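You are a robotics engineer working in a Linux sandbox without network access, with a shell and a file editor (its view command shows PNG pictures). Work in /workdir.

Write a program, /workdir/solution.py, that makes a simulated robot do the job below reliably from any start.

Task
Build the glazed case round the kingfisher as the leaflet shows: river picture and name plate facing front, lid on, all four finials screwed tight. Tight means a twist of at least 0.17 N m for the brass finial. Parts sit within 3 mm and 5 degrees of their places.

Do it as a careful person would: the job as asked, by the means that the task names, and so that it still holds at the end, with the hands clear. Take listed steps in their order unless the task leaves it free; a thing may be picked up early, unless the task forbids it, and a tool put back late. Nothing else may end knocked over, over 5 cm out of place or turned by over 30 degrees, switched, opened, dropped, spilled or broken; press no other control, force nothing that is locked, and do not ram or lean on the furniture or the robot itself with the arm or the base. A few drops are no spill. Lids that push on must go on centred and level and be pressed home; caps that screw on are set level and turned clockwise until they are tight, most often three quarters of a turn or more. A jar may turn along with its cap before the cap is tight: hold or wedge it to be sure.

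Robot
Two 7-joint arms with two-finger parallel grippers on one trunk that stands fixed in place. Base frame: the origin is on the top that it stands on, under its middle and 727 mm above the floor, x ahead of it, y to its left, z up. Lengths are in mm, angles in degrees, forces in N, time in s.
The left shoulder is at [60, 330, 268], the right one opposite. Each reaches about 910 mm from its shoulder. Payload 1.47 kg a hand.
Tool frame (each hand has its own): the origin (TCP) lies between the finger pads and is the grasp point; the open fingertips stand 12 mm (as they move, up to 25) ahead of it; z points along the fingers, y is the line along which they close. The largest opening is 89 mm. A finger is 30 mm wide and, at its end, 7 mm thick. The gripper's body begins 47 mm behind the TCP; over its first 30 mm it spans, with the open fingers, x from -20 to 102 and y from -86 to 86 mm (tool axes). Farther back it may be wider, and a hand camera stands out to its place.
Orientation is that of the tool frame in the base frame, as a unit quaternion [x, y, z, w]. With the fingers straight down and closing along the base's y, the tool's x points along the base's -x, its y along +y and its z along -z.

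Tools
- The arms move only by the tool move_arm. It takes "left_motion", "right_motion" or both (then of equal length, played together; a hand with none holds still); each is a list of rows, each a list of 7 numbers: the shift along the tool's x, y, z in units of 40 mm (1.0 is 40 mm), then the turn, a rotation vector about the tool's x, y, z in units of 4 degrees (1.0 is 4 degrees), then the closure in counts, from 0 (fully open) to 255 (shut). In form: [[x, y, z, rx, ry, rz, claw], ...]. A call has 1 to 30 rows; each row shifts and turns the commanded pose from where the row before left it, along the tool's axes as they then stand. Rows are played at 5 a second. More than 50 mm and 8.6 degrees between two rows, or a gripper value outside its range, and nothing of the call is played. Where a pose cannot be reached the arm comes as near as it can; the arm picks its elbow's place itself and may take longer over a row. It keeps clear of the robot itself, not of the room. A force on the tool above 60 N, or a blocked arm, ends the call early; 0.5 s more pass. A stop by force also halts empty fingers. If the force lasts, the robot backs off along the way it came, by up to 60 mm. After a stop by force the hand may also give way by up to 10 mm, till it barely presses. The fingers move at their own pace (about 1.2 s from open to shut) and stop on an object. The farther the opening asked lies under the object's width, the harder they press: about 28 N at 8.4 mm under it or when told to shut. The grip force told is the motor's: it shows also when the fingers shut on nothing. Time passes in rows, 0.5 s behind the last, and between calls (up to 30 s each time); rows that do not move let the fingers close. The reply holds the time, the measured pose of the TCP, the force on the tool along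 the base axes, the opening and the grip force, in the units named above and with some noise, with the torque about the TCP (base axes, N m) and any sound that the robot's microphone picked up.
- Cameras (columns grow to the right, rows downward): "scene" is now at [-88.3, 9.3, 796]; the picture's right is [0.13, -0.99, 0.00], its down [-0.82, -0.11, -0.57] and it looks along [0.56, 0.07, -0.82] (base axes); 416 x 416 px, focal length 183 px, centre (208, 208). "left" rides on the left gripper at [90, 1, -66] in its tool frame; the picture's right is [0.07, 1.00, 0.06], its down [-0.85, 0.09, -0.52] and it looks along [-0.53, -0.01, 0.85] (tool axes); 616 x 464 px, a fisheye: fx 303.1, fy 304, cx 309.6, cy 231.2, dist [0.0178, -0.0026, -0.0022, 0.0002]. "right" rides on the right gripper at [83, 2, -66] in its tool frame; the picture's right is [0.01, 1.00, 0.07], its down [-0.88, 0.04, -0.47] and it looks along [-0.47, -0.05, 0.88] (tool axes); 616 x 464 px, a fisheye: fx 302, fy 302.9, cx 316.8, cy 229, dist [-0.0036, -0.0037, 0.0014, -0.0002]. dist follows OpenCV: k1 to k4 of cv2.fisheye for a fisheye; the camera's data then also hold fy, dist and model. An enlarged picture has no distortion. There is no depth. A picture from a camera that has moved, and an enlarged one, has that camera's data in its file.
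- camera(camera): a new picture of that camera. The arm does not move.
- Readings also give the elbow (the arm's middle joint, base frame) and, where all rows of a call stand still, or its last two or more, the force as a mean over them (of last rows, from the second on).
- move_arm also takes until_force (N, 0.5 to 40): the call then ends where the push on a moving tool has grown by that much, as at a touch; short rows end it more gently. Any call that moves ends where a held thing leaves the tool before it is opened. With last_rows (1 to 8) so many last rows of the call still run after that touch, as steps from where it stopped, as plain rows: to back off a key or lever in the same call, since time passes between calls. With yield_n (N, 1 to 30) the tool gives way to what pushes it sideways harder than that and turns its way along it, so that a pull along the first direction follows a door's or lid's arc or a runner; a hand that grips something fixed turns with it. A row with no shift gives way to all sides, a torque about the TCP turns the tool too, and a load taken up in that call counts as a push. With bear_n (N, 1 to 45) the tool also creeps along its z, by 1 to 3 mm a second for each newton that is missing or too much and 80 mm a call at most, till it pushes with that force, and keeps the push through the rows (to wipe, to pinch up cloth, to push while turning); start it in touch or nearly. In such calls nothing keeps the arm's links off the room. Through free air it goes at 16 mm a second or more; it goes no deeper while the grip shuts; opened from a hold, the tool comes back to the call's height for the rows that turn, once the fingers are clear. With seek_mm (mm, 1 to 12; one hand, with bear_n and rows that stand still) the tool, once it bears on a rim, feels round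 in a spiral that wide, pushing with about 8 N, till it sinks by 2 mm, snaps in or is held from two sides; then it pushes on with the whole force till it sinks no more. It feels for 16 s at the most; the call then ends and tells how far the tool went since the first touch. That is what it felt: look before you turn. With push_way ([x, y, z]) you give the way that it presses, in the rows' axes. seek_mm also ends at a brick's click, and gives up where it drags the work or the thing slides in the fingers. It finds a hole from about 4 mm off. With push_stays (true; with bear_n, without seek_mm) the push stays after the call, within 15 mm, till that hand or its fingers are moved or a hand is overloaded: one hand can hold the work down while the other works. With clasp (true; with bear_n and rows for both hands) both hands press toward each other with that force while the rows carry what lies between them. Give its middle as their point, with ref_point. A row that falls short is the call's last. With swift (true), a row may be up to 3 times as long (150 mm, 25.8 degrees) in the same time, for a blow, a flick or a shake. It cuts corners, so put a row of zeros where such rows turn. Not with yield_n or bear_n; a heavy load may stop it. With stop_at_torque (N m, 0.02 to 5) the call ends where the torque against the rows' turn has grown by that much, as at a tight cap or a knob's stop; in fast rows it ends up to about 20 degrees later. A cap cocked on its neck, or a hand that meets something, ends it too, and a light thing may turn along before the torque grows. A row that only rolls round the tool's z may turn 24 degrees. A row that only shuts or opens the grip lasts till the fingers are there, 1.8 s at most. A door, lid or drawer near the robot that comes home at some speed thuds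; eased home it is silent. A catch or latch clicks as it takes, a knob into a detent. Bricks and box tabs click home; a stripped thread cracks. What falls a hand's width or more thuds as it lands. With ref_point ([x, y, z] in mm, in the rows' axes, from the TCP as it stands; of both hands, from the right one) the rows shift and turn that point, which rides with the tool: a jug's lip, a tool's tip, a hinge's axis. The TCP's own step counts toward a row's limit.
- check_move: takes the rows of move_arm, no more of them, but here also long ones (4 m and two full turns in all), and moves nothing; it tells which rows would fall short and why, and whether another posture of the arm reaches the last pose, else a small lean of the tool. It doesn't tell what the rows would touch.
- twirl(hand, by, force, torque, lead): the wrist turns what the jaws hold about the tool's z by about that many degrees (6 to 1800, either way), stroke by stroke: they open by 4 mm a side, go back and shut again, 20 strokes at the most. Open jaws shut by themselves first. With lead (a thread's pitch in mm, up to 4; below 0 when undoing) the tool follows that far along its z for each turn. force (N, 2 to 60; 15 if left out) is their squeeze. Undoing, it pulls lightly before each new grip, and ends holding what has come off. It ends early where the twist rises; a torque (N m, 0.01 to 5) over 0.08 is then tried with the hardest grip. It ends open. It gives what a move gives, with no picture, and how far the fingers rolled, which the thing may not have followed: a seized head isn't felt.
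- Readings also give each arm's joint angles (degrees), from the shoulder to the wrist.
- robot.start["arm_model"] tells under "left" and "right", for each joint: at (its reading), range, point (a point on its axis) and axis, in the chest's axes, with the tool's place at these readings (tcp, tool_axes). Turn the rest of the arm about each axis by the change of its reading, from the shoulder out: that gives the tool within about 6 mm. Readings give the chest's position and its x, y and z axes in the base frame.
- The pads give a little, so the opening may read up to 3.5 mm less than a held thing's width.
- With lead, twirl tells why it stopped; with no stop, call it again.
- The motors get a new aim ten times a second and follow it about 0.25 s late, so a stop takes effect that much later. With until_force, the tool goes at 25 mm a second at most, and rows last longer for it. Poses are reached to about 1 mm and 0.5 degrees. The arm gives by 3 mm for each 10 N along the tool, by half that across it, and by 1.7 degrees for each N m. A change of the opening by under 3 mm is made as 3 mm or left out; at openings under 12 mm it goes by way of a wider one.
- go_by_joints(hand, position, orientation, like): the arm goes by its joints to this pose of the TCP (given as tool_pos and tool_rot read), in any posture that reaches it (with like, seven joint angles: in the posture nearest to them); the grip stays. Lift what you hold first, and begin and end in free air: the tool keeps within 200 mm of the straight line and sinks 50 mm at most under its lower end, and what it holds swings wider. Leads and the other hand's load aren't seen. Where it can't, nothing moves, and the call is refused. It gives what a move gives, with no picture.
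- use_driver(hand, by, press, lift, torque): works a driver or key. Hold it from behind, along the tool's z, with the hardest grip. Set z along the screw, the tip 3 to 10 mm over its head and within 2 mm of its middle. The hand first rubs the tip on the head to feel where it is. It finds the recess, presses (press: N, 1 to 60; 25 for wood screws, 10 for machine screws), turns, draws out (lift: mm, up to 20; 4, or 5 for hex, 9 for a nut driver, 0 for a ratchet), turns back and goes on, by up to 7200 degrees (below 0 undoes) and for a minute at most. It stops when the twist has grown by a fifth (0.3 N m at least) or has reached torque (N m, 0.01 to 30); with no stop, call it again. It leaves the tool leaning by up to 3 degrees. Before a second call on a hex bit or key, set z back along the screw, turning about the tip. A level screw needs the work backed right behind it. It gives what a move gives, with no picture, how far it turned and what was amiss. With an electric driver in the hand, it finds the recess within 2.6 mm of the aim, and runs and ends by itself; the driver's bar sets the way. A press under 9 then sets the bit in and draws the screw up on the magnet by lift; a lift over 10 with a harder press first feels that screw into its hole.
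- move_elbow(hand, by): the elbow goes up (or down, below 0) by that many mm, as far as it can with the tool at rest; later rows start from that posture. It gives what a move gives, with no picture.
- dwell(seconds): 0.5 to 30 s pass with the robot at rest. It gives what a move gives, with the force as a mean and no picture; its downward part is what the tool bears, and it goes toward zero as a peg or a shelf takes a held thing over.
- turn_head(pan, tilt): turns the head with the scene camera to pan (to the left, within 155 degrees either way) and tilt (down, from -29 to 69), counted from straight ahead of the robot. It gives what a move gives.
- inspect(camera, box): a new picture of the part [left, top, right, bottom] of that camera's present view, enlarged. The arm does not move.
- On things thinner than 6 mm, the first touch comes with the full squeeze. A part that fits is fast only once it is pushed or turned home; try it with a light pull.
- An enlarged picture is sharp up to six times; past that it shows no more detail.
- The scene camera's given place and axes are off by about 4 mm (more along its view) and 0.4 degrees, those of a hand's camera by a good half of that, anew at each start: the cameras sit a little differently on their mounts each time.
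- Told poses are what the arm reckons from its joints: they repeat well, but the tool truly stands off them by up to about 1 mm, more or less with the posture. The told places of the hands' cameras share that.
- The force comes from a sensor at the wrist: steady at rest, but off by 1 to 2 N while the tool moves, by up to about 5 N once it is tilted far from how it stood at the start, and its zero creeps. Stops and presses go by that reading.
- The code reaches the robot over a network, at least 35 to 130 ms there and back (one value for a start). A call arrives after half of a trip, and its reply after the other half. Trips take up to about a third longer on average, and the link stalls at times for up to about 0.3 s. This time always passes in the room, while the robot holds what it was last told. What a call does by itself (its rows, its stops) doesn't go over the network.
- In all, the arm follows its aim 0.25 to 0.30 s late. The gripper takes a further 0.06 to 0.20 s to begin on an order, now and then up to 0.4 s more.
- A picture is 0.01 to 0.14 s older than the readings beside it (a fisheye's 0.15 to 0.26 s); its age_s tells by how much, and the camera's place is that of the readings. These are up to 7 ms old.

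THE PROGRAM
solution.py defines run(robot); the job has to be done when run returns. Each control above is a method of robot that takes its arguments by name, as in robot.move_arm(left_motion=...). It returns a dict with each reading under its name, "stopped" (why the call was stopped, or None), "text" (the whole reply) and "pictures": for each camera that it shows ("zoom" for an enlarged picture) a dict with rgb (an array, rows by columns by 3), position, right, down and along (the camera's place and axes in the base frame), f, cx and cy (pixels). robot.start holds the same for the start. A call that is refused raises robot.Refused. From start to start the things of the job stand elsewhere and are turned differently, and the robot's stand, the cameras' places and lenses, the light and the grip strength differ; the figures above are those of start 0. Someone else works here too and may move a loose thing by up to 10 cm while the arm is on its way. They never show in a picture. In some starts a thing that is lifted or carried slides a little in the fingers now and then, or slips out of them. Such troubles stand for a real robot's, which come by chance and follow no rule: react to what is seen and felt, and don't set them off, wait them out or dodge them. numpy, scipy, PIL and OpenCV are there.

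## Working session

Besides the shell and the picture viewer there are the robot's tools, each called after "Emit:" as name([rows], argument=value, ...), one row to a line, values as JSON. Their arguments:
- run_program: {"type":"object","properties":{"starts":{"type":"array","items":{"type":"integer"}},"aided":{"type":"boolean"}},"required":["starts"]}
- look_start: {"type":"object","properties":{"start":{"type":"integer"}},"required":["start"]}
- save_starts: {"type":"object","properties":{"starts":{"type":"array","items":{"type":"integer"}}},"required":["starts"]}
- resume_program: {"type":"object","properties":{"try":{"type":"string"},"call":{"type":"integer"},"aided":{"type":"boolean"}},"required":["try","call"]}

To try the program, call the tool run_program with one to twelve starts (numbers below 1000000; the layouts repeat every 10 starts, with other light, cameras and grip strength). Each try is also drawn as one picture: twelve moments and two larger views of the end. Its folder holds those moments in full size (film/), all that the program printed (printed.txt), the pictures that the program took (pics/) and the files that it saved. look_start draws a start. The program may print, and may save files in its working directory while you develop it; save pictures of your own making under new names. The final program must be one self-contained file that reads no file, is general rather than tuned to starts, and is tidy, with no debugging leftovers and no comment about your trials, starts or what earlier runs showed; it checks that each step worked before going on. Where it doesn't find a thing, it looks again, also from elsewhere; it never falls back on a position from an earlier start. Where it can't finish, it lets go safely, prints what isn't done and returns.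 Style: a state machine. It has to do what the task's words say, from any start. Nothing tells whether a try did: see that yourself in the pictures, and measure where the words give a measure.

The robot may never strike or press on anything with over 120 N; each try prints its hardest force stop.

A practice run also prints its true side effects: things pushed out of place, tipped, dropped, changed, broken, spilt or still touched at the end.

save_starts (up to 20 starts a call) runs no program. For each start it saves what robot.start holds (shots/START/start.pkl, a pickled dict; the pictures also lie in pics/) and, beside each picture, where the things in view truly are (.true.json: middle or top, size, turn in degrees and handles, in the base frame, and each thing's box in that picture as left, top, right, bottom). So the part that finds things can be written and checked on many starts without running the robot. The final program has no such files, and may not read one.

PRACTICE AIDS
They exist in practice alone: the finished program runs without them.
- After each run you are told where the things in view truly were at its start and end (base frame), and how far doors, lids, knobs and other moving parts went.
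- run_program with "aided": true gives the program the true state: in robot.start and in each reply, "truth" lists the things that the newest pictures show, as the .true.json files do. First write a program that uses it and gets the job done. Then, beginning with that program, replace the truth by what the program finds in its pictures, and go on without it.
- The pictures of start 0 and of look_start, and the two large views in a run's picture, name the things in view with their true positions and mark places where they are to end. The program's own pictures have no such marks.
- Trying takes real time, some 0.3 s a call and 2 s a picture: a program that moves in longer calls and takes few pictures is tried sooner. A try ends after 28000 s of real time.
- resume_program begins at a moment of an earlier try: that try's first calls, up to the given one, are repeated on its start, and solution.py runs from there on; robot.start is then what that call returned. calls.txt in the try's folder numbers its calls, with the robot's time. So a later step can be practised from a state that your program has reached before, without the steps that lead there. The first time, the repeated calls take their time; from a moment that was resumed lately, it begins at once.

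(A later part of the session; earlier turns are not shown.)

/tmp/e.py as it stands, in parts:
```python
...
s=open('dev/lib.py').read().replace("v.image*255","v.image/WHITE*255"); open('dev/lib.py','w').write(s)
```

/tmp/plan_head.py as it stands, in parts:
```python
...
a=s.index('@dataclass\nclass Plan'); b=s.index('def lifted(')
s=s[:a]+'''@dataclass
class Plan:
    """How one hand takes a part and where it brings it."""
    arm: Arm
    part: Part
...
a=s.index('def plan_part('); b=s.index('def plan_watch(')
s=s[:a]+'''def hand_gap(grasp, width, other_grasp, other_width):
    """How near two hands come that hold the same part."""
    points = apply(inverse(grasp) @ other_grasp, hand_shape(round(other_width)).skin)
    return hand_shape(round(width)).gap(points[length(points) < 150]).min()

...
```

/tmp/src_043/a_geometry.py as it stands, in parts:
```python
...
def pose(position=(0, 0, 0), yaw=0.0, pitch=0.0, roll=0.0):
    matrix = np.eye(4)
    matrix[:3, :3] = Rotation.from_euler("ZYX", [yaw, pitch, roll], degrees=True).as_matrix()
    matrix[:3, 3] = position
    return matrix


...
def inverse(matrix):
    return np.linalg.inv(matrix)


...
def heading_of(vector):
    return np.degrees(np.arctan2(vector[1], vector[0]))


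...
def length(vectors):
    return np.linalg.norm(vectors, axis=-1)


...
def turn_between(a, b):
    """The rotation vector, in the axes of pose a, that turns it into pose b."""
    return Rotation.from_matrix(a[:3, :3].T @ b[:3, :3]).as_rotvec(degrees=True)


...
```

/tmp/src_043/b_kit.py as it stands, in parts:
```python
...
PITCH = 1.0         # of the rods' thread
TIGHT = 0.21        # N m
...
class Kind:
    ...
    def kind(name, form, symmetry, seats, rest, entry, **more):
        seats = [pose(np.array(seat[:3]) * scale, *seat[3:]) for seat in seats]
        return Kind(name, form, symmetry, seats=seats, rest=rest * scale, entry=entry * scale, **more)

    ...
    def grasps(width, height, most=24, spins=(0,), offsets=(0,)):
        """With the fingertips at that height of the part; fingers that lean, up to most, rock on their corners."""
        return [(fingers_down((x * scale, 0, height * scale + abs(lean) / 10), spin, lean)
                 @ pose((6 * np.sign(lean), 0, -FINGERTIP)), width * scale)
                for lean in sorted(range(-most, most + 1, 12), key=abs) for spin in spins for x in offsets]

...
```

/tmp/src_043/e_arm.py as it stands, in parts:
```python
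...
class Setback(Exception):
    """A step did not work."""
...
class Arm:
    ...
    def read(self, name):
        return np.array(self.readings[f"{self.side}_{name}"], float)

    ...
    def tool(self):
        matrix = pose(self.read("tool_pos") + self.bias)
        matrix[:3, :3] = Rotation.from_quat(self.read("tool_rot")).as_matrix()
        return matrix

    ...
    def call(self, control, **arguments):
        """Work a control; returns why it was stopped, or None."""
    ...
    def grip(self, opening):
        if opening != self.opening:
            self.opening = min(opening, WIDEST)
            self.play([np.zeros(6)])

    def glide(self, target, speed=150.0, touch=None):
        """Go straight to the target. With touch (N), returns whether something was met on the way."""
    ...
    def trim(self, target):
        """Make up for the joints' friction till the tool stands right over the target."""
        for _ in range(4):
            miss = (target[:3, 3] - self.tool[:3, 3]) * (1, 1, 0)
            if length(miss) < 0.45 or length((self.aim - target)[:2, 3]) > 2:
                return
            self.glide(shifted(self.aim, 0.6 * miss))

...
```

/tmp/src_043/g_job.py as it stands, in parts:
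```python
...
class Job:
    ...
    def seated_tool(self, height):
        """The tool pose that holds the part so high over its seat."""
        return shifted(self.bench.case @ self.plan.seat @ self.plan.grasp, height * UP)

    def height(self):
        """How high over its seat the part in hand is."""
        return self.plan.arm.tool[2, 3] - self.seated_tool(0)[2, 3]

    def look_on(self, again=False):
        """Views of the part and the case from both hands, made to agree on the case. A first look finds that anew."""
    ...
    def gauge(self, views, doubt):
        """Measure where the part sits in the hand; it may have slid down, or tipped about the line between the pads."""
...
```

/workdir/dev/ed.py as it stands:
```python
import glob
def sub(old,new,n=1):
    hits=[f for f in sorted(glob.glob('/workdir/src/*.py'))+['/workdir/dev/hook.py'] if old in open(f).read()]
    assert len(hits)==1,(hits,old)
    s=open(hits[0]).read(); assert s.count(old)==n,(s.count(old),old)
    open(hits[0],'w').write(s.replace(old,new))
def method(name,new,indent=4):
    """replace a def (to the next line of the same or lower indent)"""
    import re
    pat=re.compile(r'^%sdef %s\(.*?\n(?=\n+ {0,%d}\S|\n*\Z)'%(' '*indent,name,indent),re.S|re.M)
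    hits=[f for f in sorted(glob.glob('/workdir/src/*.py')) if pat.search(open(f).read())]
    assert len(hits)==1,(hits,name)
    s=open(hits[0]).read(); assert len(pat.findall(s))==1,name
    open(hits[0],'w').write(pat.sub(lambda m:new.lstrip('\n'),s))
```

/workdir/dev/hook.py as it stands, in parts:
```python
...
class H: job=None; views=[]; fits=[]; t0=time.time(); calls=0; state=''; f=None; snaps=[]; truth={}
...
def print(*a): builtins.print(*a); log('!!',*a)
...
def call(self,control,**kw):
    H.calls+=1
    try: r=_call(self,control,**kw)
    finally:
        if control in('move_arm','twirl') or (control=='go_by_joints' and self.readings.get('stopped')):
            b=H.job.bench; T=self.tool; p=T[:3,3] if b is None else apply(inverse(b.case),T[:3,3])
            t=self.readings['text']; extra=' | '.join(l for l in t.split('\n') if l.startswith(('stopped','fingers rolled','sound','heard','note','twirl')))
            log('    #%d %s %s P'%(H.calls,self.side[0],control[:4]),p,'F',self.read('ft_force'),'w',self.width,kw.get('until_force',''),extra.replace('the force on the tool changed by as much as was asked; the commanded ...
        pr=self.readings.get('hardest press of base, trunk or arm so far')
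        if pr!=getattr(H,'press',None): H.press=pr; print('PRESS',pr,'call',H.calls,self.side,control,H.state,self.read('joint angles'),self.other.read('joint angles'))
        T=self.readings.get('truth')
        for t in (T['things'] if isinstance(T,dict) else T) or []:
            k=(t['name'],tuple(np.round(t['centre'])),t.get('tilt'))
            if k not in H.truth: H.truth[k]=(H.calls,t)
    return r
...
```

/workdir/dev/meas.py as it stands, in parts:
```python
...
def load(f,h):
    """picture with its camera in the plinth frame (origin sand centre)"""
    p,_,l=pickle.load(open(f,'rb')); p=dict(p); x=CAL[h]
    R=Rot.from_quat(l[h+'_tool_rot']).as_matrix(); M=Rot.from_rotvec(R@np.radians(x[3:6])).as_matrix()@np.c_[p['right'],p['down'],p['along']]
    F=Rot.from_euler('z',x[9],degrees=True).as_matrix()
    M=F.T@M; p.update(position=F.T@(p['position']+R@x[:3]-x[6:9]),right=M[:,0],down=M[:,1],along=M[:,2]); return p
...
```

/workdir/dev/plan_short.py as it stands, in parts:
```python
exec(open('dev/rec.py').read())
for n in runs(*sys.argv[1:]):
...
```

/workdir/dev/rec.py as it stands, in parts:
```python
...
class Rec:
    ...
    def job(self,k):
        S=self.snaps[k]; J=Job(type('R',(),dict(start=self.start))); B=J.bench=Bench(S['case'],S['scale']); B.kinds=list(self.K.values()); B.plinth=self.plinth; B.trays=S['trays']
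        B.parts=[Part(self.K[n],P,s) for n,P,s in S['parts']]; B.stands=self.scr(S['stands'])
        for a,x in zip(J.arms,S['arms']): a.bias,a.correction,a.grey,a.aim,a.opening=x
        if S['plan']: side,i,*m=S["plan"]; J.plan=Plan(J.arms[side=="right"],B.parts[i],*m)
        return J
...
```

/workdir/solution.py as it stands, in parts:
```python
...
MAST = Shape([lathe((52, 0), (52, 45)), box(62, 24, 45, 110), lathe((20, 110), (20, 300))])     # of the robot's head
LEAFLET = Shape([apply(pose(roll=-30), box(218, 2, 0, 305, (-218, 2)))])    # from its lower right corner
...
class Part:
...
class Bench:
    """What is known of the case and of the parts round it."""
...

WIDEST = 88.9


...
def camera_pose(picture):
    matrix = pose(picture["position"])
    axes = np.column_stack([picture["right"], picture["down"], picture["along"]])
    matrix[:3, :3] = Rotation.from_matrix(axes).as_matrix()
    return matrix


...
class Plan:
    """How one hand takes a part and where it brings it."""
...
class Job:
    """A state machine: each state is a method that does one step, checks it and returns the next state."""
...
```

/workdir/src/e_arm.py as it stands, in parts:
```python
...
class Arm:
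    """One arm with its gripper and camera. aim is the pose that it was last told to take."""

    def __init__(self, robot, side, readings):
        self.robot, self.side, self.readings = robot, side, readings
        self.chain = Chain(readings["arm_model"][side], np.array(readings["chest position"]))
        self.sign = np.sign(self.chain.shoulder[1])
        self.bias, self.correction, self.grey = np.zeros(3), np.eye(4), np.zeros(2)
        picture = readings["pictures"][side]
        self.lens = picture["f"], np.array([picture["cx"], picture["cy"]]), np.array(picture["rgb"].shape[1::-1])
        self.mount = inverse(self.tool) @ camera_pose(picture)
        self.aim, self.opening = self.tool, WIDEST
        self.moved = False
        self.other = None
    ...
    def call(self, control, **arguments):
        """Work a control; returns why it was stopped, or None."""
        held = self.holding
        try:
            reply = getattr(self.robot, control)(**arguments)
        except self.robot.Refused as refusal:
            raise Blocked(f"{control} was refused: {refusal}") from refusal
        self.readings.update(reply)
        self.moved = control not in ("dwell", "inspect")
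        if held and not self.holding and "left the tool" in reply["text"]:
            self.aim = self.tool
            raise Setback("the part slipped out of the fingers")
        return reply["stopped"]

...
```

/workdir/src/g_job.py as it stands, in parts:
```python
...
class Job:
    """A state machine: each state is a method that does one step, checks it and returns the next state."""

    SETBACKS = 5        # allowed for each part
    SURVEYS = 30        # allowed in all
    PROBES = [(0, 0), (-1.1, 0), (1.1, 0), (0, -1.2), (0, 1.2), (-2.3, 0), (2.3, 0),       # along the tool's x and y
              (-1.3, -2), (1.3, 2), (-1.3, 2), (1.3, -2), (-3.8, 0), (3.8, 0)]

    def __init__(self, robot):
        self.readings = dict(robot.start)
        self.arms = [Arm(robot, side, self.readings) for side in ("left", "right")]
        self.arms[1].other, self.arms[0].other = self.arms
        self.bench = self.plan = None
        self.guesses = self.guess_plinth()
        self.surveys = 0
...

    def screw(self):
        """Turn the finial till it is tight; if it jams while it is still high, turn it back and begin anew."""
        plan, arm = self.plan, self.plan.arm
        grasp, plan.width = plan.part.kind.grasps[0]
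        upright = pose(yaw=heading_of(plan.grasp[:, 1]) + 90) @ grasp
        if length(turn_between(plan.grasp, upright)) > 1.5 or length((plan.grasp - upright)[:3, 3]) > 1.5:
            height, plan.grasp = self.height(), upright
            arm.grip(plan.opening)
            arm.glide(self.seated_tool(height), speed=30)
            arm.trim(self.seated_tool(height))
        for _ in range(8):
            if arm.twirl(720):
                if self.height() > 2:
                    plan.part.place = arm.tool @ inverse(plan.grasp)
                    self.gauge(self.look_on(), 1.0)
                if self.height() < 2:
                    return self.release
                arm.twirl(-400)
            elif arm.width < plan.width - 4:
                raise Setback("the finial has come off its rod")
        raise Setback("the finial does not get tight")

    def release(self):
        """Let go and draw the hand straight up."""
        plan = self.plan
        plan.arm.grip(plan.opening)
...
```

```bash
cd /workdir && grep -oh "arm was blocked[^;]*" runs/*/log.txt runs/*/printed.txt | sort | uniq -c; python - <<'E'
exec(open('dev/ed.py').read())
method('twirl','''
    def twirl(self, way):
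        """One stroke on a finial, clockwise (1) or back (-1), with open fingers before and after; True if it is tight.

        It keeps to the middle of the wrist's range, since the elbow swings out as the wrist rolls.
        """
        back = self.read("joint angles")[6] - self.EASY_ROLL - way * self.STROKE / 2
        self.glide(self.aim @ pose(yaw=np.clip(back, -170, 170)))
        stopped = self.call("twirl", hand=self.side, by=way * self.STROKE, lead=way * PITCH, force=20,
                            torque=TIGHT if way > 0 else 2 * TIGHT)
        self.aim, self.opening = self.tool, self.width
        return "torque asked for" in (stopped or "")
''')
sub('''    """One arm with its gripper and camera. aim is the pose that it was last told to take."""
''','''    """One arm with its gripper and camera. aim is the pose that it was last told to take."""

    STROKE = 160        # of the wrist, in screwing
    EASY_ROLL = 20      # the wrist's angle in the middle of a stroke
''')
sub('''        self.moved = control not in ("dwell", "inspect")
''','''        self.moved = control not in ("dwell", "inspect")
        if "arm on something" in (reply["stopped"] or "") and control != "move_elbow":
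            self.call("move_elbow", hand=self.side, by=200)
''')
method('screw','''
    def screw(self):
        """Turn the finial till it is tight; if it jams while it is still high, turn it back and begin anew."""
        plan, arm = self.plan, self.plan.arm
        grasp, plan.width = plan.part.kind.grasps[0]
        upright = pose(yaw=heading_of(plan.grasp[:, 1]) + 90) @ grasp
        arm.grip(plan.opening)
        if length(turn_between(plan.grasp, upright)) > 1.5 or length((plan.grasp - upright)[:3, 3]) > 1.5:
            height, plan.grasp = self.height(), upright
            arm.glide(self.seated_tool(height), speed=30)
            arm.trim(self.seated_tool(height))
        for _ in range(self.STROKES):
            if arm.twirl(1):
                if self.height() > 2:
                    plan.part.place = arm.tool @ inverse(plan.grasp)
                    self.gauge(self.look_on(), 1.0)
                if self.height() < 2:
                    return self.release
                for _ in range(3):
                    arm.twirl(-1)
            elif arm.width < plan.width - 4:
                raise Setback("the finial has come off its rod")
            arm.grip(max(arm.opening, plan.opening - 2))
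        raise Setback("the finial does not get tight")
''')
sub('''    SURVEYS = 30        # allowed in all
''','''    SURVEYS = 30        # allowed in all
    STROKES = 36        # allowed on one finial
''')
sub("self.read('ft_force'),'w',self.width,","self.read('ft_force'),'w',self.width,self.read('joint angles')[[0,1,2,6]].round() if H.state=='screw' else '',")
exec(open('dev/rec.py').read())
J=Rec('043_start149').job(0)
print([a.chain.axes[6]@a.chain.tool[:3,2] for a in J.arms])
E
cat mk.sh; ls dev; grep "^SCREW" runs/043_start149/log.txt
```

```text
     35 arm was blocked (upper arm on something outside)
[np.float64(-1.000000064999998), np.float64(1.0000052999859552)]
#!/bin/bash
# mk.sh dev0 | dev1 | final
cat src/*.py > solution.py
[ "$1" = final ] || { echo "SCREW=${1#dev}" >> solution.py; cat dev/hook.py >> solution.py; }
python -c "import solution"
arm.py
base.py
cal0.py
cal10.pkl
cal11.pkl
cal7.pkl
cases.py
data.py
e1.py
e2.py
e3.py
e4.py
e5.py
e6.py
e7.py
easel_corners.py
easel_look.py
easel_test.py
ed.py
find_test.py
finial_fit.py
gauge_stats.py
hook.py
ins_stats.py
joints_test.py
joints_test2.py
kin.py
leaflets.pkl
lib.py
m1.py
m2.py
m3.py
m4.py
m5.py
m6.py
m7.py
m8.py
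meas.py
mem.py
moves.py
pinch_test.py
plan_short.py
plan_test.py
plate_test.py
plate_test2.py
rank.py
rec.py
rescue_test.py
seated_test.py
shapes.py
sheet_test.py
sum.py
t.py
t2.py
tune.py
tune_bird.py
unused.py
x_data.py
x_drop.py
x_hand.py
SCREW finial #742 t 909 real 1437
SCREW finial #790 t 1115 real 2021
SCREW finial #838 t 1309 real 2438
```

```bash
cd /workdir && grep -h " twir " runs/*/log.txt | grep -o "stopped.*" | cut -c1-110 | sort | uniq -c; python - <<'E'
exec(open('dev/ed.py').read())
method('twirl','''
    def twirl(self, way, opening):
        """Roll the open hand back and turn a finial by one stroke, on (1) or off (-1); returns whether it got tight.

        The stroke keeps to the middle of the wrist's range, since the elbow swings out as the wrist rolls.
        """
        roll = self.read("joint angles")[6] * self.chain.axes[6] @ self.chain.tool[:3, 2]
        self.grip(opening)
        self.glide(self.aim @ pose(yaw=np.clip(-way * STROKE / 2 - roll, -170, 170)))
        stopped = self.call("twirl", hand=self.side, by=way * STROKE, lead=way * PITCH, force=20,
                            torque=TIGHT if way > 0 else 2 * TIGHT)
        self.aim, self.opening = self.tool, self.width
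        return "torque asked for" in (stopped or "")
''')
sub('''
    STROKE = 160        # of the wrist, in screwing
    EASY_ROLL = 20      # the wrist's angle in the middle of a stroke
''','')
sub('''WIDEST = 88.9
''','''WIDEST = 88.9       # opening of the fingers
STROKE = 160        # of the wrist, in screwing
''')
method('screw','''
    def screw(self):
        """Turn the finial till it is tight; if it jams while it is still high, turn it back and begin anew."""
        plan, arm = self.plan, self.plan.arm
        grasp, plan.width = plan.part.kind.grasps[0]
        upright = pose(yaw=heading_of(plan.grasp[:, 1]) + 90) @ grasp
        if length(turn_between(plan.grasp, upright)) > 1.5 or length((plan.grasp - upright)[:3, 3]) > 1.5:
            height, plan.grasp = self.height(), upright
            arm.grip(plan.opening)
            arm.glide(self.seated_tool(height), speed=30)
            arm.trim(self.seated_tool(height))
        for _ in range(self.STROKES):
            if arm.twirl(1, plan.opening):
                if self.height() > 2:
                    plan.part.place = arm.tool @ inverse(plan.grasp)
                    self.gauge(self.look_on(), 1.0)
                if self.height() < 2:
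                    return self.release
                for _ in range(3):
                    arm.twirl(-1, plan.opening)
            elif arm.width < plan.width - 4:
                raise Setback("the finial has come off its rod")
        raise Setback("the finial does not get tight")
''')
E
cat > dev/x_resume.py <<'E'

def run(robot):
    H.f=open('log.txt','w'); H.views=[];H.fits=[];H.snaps=[];H.truth={};H.calls=0;H.t0=time.time()
    R=pickle.load(open('/workdir/runs/%s/rec.pkl'%TRY,'rb')); S=[s for s in R['snaps'] if s['call']==CALL][-1]
    robot.start.update({k:v for k,v in R['start'].items() if k not in robot.start or k=='pictures'})
    J=H.job=Job(robot); B=J.bench=Bench(S['case'],S['scale']); B.trays=S['trays']; K={k.name:k for k in B.kinds}; J.surveys=1
    for a in J.arms:
        T=pose(R['start'][a.side+'_tool_pos']); T[:3,:3]=Rotation.from_quat(R['start'][a.side+'_tool_rot']).as_matrix(); a.mount=inverse(T)@camera_pose(R['start']['pictures'][a.side])
    B.parts=[Part(K[n],P,s) for n,P,s in S['parts']]; B.stands=[(MAST if n=='mast' else LEAFLET if n=='leaflet' else K[n[6:]].stand,P) for n,P in S['stands']]
    for a,x in zip(J.arms,S['arms']): a.bias,a.correction,a.grey,a.aim,a.opening=x
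    if S['plan']: side,i,*m=S["plan"]; J.plan=Plan(J.arms[side=="right"],B.parts[i],*m)
    del R; wake=J.wake
    def first():
        J.wake=wake; PRE(J); return getattr(J,S['state'])
    J.wake=first
    try: J.run()
    except Exception: print(traceback.format_exc()[-900:])
    print('sim %.0f real %.0f'%(J.readings['time'],time.time()-H.t0),'press',J.readings.get('hardest press of base, trunk or arm so far'))
E
./mk.sh dev1; cat dev/x_resume.py >> solution.py; cat >> solution.py <<'E'
TRY,CALL='043_start149',844
def PRE(J):
    a=J.arms[0]; print(a.call('move_elbow',hand='left',by=200),a.read('joint angles'),a.read('tool_pos'))
E
```

```text
      1 stopped: the arm was blocked (upper arm on something outside); the commanded pose is now the measured one | fi
      8 stopped: the jaws are shut, and hold nothing
    176 stopped: the twist at the wrist rose to the torque asked for
```

Emit:
resume_program(try="043_start149", call=844)

```text
start 149: the program ran to its end; ended at 1832 s after 275 calls; force stops 0; side effects: none; picture: runs/044_start149/film.png
truly, at the start (base frame, mm): case plinth middle [538.0, 124.0, 87.0], turned 76.0 degrees; grooved pillar middle [540.0, -74.0, 63.0], turned -115.0 degrees; grooved pillar middle [527.0, -143.0, 63.0], turned -13.0 degrees; grooved pillar middle [498.0, -53.0, 63.0], turned -87.0 degrees; grooved pillar middle [471.0, -99.0, 63.0], turned -39.0 degrees; painted backdrop middle [324.0, -63.0, 65.0], turned 76.0 degrees; narrow pane middle [366.0, -184.0, 65.0], turned 76.0 degrees; narrow pane middle [438.0, -202.0, 65.0], turned 76.0 degrees; wide pane middle [400.0, -44.0, 65.0], turned 76.0 degrees; kingfisher middle [635.0, 277.0, 62.0], turned 76.0 degrees; reed tuft middle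 [656.0, 363.0, 51.0], turned 155.0 degrees; river pebble middle [671.0, 426.0, 19.0], turned -143.0 degrees; kingfisher name plate middle [519.0, -216.0, 18.0], turned -104.0 degrees; case lid middle [473.0, 398.0, 22.0], turned 76.0 degrees; brass finial middle [578.0, 266.0, 13.0], turned -52.0 degrees; brass finial middle [573.0, 337.0, 13.0], turned 76.0 degrees
truly, at the end (base frame, mm): case plinth middle [538.0, 125.0, 87.0], turned 77.0 degrees; grooved pillar middle [596.0, 193.0, 93.0], turned -103.0 degrees; grooved pillar middle [466.0, 61.0, 93.0], turned 77.0 degrees; grooved pillar middle [560.0, 39.0, 93.0], turned -15.0 degrees; grooved pillar middle [501.0, 215.0, 93.0], turned 77.0 degrees; painted backdrop middle [484.0, 138.0, 95.0], turned 77.0 degrees; narrow pane middle [549.0, 204.0, 95.0], turned 167.0 degrees; narrow pane middle [513.0, 50.0, 95.0], turned -13.0 degrees; wide pane middle [579.0, 116.0, 95.0], turned 77.0 degrees; kingfisher middle [529.0, 124.0, 80.0], turned 76.0 degrees; reed tuft middle [522.0, 180.0, 74.0], turned -25.0 degrees; river pebble middle [533.0, 86.0, 41.0], turned 173.0 degrees; kingfisher name plate middle [600.0, 111.0, 40.0], turned 77.0 degrees; case lid middle [531.0, 127.0, 171.0], turned 77.0 degrees; brass finial middle [466.0, 61.0, 177.0], turned -132.0 degrees; brass finial middle [560.0, 39.0, 177.0], turned 62.0 degrees
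PRESS 37 N call 1 left move_elbow  [ -24.6   58.8   86.4   89.8  -58.8   86.5 -175.5] [ 75.7 -35.7   1.7 143.7 -57.   60.9 -88.2]
None [ -24.6   58.8   86.4   89.8  -58.8   86.5 -175.5] [559.8  39.6 193.3]
PRESS 68 N call 4 left move_elbow wake [ -20.7   62.1   99.3   79.   -64.2  102.4 -175.3] [ 75.7 -35.7   1.7 143.7 -57.   60.9 -88.2]
wake: stopped in row 4 (left hand): the arm was blocked (upper arm on something outside); the commanded pose is now the measured one
wake: stopped in row 2 (left hand): the arm was blocked (upper arm on something outside); the commanded pose is now the measured one
wake: stopped in row 1 (left hand): the arm was blocked (upper arm on something outside); the commanded pose is now the measured one
The case is built and all four finials are tight.
sim 1832 real 758 press 68 N
```

```bash
cd /workdir && ls runs | tail -5 && grep -n -i "screw" runs/044_start149/log.txt | head -80
```

```text
043_start145
043_start146
043_start147
043_start149
044_start149
35:SCREW finial #172 t 1534 real 203
95:SCREW finial #228 t 1636 real 385
```

```bash
cd /workdir && wc -l src/* && cat src/e_arm.py
```

```text
   210 src/a_geometry.py
   145 src/b_kit.py
   300 src/c_vision.py
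   265 src/d_bench.py
   318 src/e_arm.py
   290 src/f_plan.py
   473 src/g_job.py
  2001 total
# ---------------------------------------------------------------------------------- the robot

WIDEST = 88.9       # opening of the fingers
STROKE = 160        # of the wrist, in screwing


class Setback(Exception):
    """A step did not work."""


class Blocked(Setback):
    """An arm cannot go the way that was planned."""


class Lost(Setback):
    """A part is nowhere to be seen."""


def fingertip(opening):
    """How far ahead of the TCP the fingers end; they swing on links."""
    return np.sqrt(55 ** 2 - (opening / 2 - 9) ** 2) - 30.4


@lru_cache(maxsize=None)
def hand_shape(opening):
    """The gripper and its camera in the tool frame."""
    pad, tip = opening / 2, fingertip(opening)

    def slab(*rows):
        return np.array([(sign * x, y, z) for x, ys, z in rows for y in ys for sign in (-1, 1)])

    finger = [
        slab((12, (pad, pad + 7), tip), (15, (pad, pad + 7), tip - 3), (15, (pad, pad + 7), tip - 43)),
        slab((9, (pad, pad + 13), tip - 7), (9, (pad, pad + 13), tip - 43)),
        slab((17, (pad + 5, pad + 19), tip - 39), (17, (12,), -76), (13, (pad + 35,), tip - 58),
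             (13, (59 + 0.3 * opening,), -70), (13, (50,), -100)),
    ]
    body = [
        slab((20, (-30, 30), -47), (25, (-50, 50), -77), (38, (-52, 52), -100), (38, (-52, 52), -150)),
        box(14, 25, -120, -85, (-43, 0)),
        box(18, 15, -85, -48, (86, 1)),
        box(37, 15, -150, -85, (67, 1)),
        lathe((45, -150), (45, -250), sides=8),
    ]
    return Shape(finger + [solid * (1, -1, 1) for solid in finger] + body)


def camera_pose(picture):
    matrix = pose(picture["position"])
    axes = np.column_stack([picture["right"], picture["down"], picture["along"]])
    matrix[:3, :3] = Rotation.from_matrix(axes).as_matrix()
    return matrix


def numbers(values):
    return [float(value) for value in values]


class Chain:
    """The joints of one arm."""

    STRAIGHTEST = 40    # of the elbow
    INWARD = 10         # the left shoulder would brush the leaflet beside it if it turned farther out

    def __init__(self, model, chest):
        self.zero, self.range = np.array(model["at"]), np.array(model["range"])
        self.points, self.axes = np.array(model["point"]) + chest, unit(np.array(model["axis"]))
        self.tool = pose(np.array(model["tcp"]) + chest)
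        self.tool[:3, :3] = np.transpose(model["tool_axes"])
        self.shoulder = self.points[0]

    def forward(self, joints):
        """The tool's pose, and a point and the axis of each joint."""
        turn, shift, points, axes = np.eye(3), np.zeros(3), [], []
        for point, axis, angle in zip(self.points, self.axes, np.radians(joints - self.zero)):
            points.append(turn @ point + shift)
            axes.append(turn @ axis)
            turn = turn @ cv2.Rodrigues(axis * angle)[0]
            shift = points[-1] - turn @ point
        moved = np.eye(4)
        moved[:3, :3], moved[:3, 3] = turn, shift
        return moved @ self.tool, np.array(points), np.array(axes)

    def solve(self, target, margin=3.0):
        """Joint angles, elbow up and off their limits, that reach the target; or None."""
        joints = np.array([heading_of(target[:3, 3] - self.shoulder) * self.axes[0, 2], 10, 0, 100, 0, 70, 0])
        tool, _, axes = self.forward(joints)
        x, wanted = tool[:3, 1], target[:3, 1]
        joints[6] = np.degrees(np.arctan2(np.cross(x, wanted) @ axes[6], x @ wanted))
        joints = self.converge(joints, target, fixed=2)
        if joints is not None and self.shoulder[1] > 0 and joints[0] < self.INWARD:
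            joints[[0, 2]] = self.INWARD, joints[0] - self.INWARD
            joints = self.converge(joints, target, fixed=0)
        if joints is None or joints[3] < self.STRAIGHTEST:
            return None
        return joints if ((joints > self.range[:, 0] + margin) & (joints < self.range[:, 1] - margin)).all() else None

    def converge(self, joints, target, fixed):
        """Move all joints but one till the tool is at the target."""
        free = np.arange(7) != fixed
        for _ in range(30):
            tool, points, axes = self.forward(joints)
            miss = np.r_[target[:3, 3] - tool[:3, 3], 200 * cv2.Rodrigues(target[:3, :3] @ tool[:3, :3].T)[0][:, 0]]
            if length(miss) < 0.3:
                return (joints + 177) % 360 - 177
            jacobian = np.r_[np.cross(axes, tool[:3, 3] - points).T, 200 * axes.T][:, free]
            step = jacobian.T @ np.linalg.solve(jacobian @ jacobian.T + 25 * np.eye(6), miss)
            joints[free] += np.degrees(step) * min(1, 0.4 / np.abs(step).max())
        return None


class Arm:
    """One arm with its gripper and camera. aim is the pose that it was last told to take."""

    def __init__(self, robot, side, readings):
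        self.robot, self.side, self.readings = robot, side, readings
        self.chain = Chain(readings["arm_model"][side], np.array(readings["chest position"]))
        self.sign = np.sign(self.chain.shoulder[1])
        self.bias, self.correction, self.grey = np.zeros(3), np.eye(4), np.zeros(2)
        picture = readings["pictures"][side]
        self.lens = picture["f"], np.array([picture["cx"], picture["cy"]]), np.array(picture["rgb"].shape[1::-1])
        self.mount = inverse(self.tool) @ camera_pose(picture)
        self.aim, self.opening = self.tool, WIDEST
        self.moved = False
        self.other = None

    def read(self, name):
        return np.array(self.readings[f"{self.side}_{name}"], float)

    @property
    def tool(self):
        matrix = pose(self.read("tool_pos") + self.bias)
        matrix[:3, :3] = Rotation.from_quat(self.read("tool_rot")).as_matrix()
        return matrix

    @property
    def width(self):
        return float(self.read("width"))

    @property
    def holding(self):
        return self.opening == 0 and self.width > 1.0

    def outward(self, point):
        """The heading from the shoulder to a point."""
        return heading_of(point - self.chain.shoulder)

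    def call(self, control, **arguments):
        """Work a control; returns why it was stopped, or None."""
        held = self.holding
        try:
            reply = getattr(self.robot, control)(**arguments)
        except self.robot.Refused as refusal:
            raise Blocked(f"{control} was refused: {refusal}") from refusal
        self.readings.update(reply)
        self.moved = control not in ("dwell", "inspect")
        if "arm on something" in (reply["stopped"] or "") and control != "move_elbow":
            self.call("move_elbow", hand=self.side, by=200)
        if held and not self.holding and "left the tool" in reply["text"]:
            self.aim = self.tool
            raise Setback("the part slipped out of the fingers")
        return reply["stopped"]

    def play(self, rows, **options):
        claw = 255 * (1 - self.opening / WIDEST)
        return self.call("move_arm", **{f"{self.side}_motion": [numbers([*row, claw]) for row in rows]}, **options)

    def grip(self, opening):
        if opening != self.opening:
            self.opening = min(opening, WIDEST)
            self.play([np.zeros(6)])

    def glide(self, target, speed=150.0, touch=None):
        """Go straight to the target. With touch (N), returns whether something was met on the way."""
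        start = self.aim
        shift, turn = target[:3, 3] - start[:3, 3], turn_between(start, target)
        count = int(np.clip(np.ceil(max(5 * length(shift) / speed, length(turn) / 6)), 1, 30))
        rows = [np.r_[shift @ (start @ twist(np.r_[0, 0, 0, turn * k / count]))[:3, :3] / 40, turn / 4] / count
                for k in range(count)]
        stopped = self.play(rows, **({"until_force": touch} if touch else {}))
        if not stopped:
            self.aim = target
        elif touch and "as much as was asked" in stopped:
            share = np.clip((self.tool[:3, 3] - start[:3, 3]) @ shift / max(shift @ shift, 1e-6), 0, 1)
            self.aim = shifted(start @ twist(np.r_[0, 0, 0, turn * share]), shift * share)
        else:
            self.aim = self.tool
            raise Setback(stopped)
        if length(self.tool[:3, 3] - self.aim[:3, 3]) > 5 + length(self.read("ft_force")):
            self.aim = self.tool
            raise Blocked("the arm fell short")
        return bool(stopped)

    def trim(self, target):
        """Make up for the joints' friction till the tool stands right over the target."""
        for _ in range(4):
            miss = (target[:3, 3] - self.tool[:3, 3]) * (1, 1, 0)
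            if length(miss) < 0.45 or length((self.aim - target)[:2, 3]) > 2:
                return
            self.glide(shifted(self.aim, 0.6 * miss))

    def twirl(self, way, opening):
        """Roll the open hand back and turn a finial by one stroke, on (1) or off (-1); returns whether it got tight.

        The stroke keeps to the middle of the wrist's range, since the elbow swings out as the wrist rolls.
        """
        roll = self.read("joint angles")[6] * self.chain.axes[6] @ self.chain.tool[:3, 2]
        self.grip(opening)
        self.glide(self.aim @ pose(yaw=np.clip(-way * STROKE / 2 - roll, -170, 170)))
        stopped = self.call("twirl", hand=self.side, by=way * STROKE, lead=way * PITCH, force=20,
                            torque=TIGHT if way > 0 else 2 * TIGHT)
        self.aim, self.opening = self.tool, self.width
        return "torque asked for" in (stopped or "")

    def raised(self, tool, height):
        tool = at_height(tool, height)
        return self.stretched(tool, apply(tool, FINGERTIP * UP))

    def rise(self, height):
        if self.aim[2, 3] < height - 1:
            self.glide(self.raised(self.aim, height))

    def swing(self, target, load=(FINGERTIP * UP,), splits=2):
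        """Go through free air by the joints, elbow up.

        It goes in stages where the load (tool frame) would dip, and takes a part straight there if it finds no way.
        """
        joints = self.chain.solve(target)
        if joints is None:
            raise Blocked("a pose is out of reach")
        halfway = self.chain.forward((self.read("joint angles") + joints) / 2)[0]
        first, middle, last = (apply(tool, load)[:, 2].min() for tool in (self.aim, halfway, target))
        dip = max(min(first, last) - middle, 0)
        halfway = self.raised(halfway, halfway[2, 3] + dip)
        can_split = splits and self.chain.solve(halfway) is not None
        if dip < 8 or not can_split:
            with contextlib.suppress(*([Blocked] if can_split or self.holding else [])):
                return self.turn_joints(target, joints)
        if not can_split:
            return self.glide(target)
        self.swing(halfway, load, splits - 1)
        return self.swing(target, load, splits - 1)

    def turn_joints(self, target, joints):
        stopped = self.call("go_by_joints", hand=self.side, position=numbers(target[:3, 3] - self.bias),
                            orientation=numbers(Rotation.from_matrix(target[:3, :3]).as_quat()), like=numbers(joints))
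        self.aim = self.tool if stopped else target
        if stopped:
            raise Setback(stopped)

    def stretched(self, tool, pivot):
        """The tool pose, leaned outward about the pivot no more than the arm needs to reach it."""
        frame = pose(pivot, self.outward(pivot))
        leaned = (frame @ pose(pitch=-lean) @ inverse(frame) @ tool for lean in range(0, 25, 6))
        return next((option for option in leaned if self.chain.solve(option) is not None), tool)

    def park(self):
        """Go to a place high up on the arm's own side."""
        place = self.chain.shoulder + (330, 110 * self.sign, 110)
        if length(self.aim[:3, 3] - place) > 5:
            self.swing(fingers_down(place, self.outward(place)))

    def bones(self, joints):
        """Points along the forearm and the hand."""
        tool, points, _ = self.chain.forward(joints)
        line = [points[3], points[5], apply(tool, 20 * UP), apply(tool, self.mount[:3, 3])]
        return np.vstack([np.linspace(a, b, 8) for a, b in zip(line, line[1:])])

    def vantage(self, point, heading, slant, distance):
        """The tool pose from which the camera sees the point, slant off the vertical toward heading."""
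        tool = fingers_down((0, 0, 0), heading, 22 - slant)
        eye = point + distance * pose(yaw=heading, pitch=slant)[:3, 2]
        return shifted(tool, eye - apply(tool, self.mount[:3, 3]))

    def orbit(self, point, count, slants, distance, floor):
        """So many poses that look at the point from as different sides as the arm can reach above floor."""
        poses = [self.vantage(point, self.outward(point) + turn, slant, distance)
                 for turn in range(-150, 151, 30) for slant in slants]
        poses = [tool for tool in poses if tool[2, 3] > floor and self.chain.solve(tool) is not None]
        marks = np.array([apply(tool, [self.mount[:3, 3], (0, 0, -150), (0, 100, 0)]).ravel() for tool in poses])
        chosen = [0] if poses else []
        while 0 < len(chosen) < min(count, len(poses)):
            chosen.append(length(marks[:, None] - marks[chosen]).min(1).argmax())
        return [poses[k] for k in chosen]

    def tour(self, poses, points, fine=False):
        """Pictures of the points from those of the poses that the arm gets to."""
        views, backward = [], bool(self.read("joint angles")[6] > 0)
        for tool in sorted(poses, key=lambda tool: self.chain.solve(tool)[6], reverse=backward):
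            with contextlib.suppress(Setback):
                self.swing(tool)
                views.append(self.look(points, fine=fine))
        self.park()
        return views

    def look(self, points, margin=6.0, fine=False):
        """An enlarged picture that takes in the points, and margin round them; a fine one is made of nine."""
        if self.moved:
            self.call("dwell", seconds=0.6)
        focal, centre, size = self.lens
        local = apply(inverse(self.tool @ self.mount), points)
        pixels = centre + focal * unit(local[:, :2]) * np.arctan2(length(local[:, :2]), local[:, 2])[:, None]
        rim = (focal * margin / length(local))[:, None]
        low, high = np.clip([(pixels - rim).min(0), (pixels + rim).max(0)], centre - 200, centre + (200, 170))
        half = np.clip((high - low).max() / 2, 52, 170)
        middle = np.clip((low + high) / 2, half, size - half)
        picture = self.enlarge(middle, half)
        if fine:
            steps = np.array(list(itertools.product((-0.64, 0, 0.64), repeat=2)))
            picture = stitch(picture, [self.enlarge(middle + half * step, 0.36 * half) for step in steps])
        hands = [(hand_shape(round(arm.width)), arm.tool) for arm in (self, self.other)]
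        return View(picture, shifted(camera_pose(picture), self.bias) @ self.correction, hands, self.grey, self.side)

    def enlarge(self, middle, half):
        self.call("inspect", camera=self.side, box=[int(edge) for edge in np.r_[middle - half, middle + half]])
        return self.readings["pictures"]["zoom"]
```

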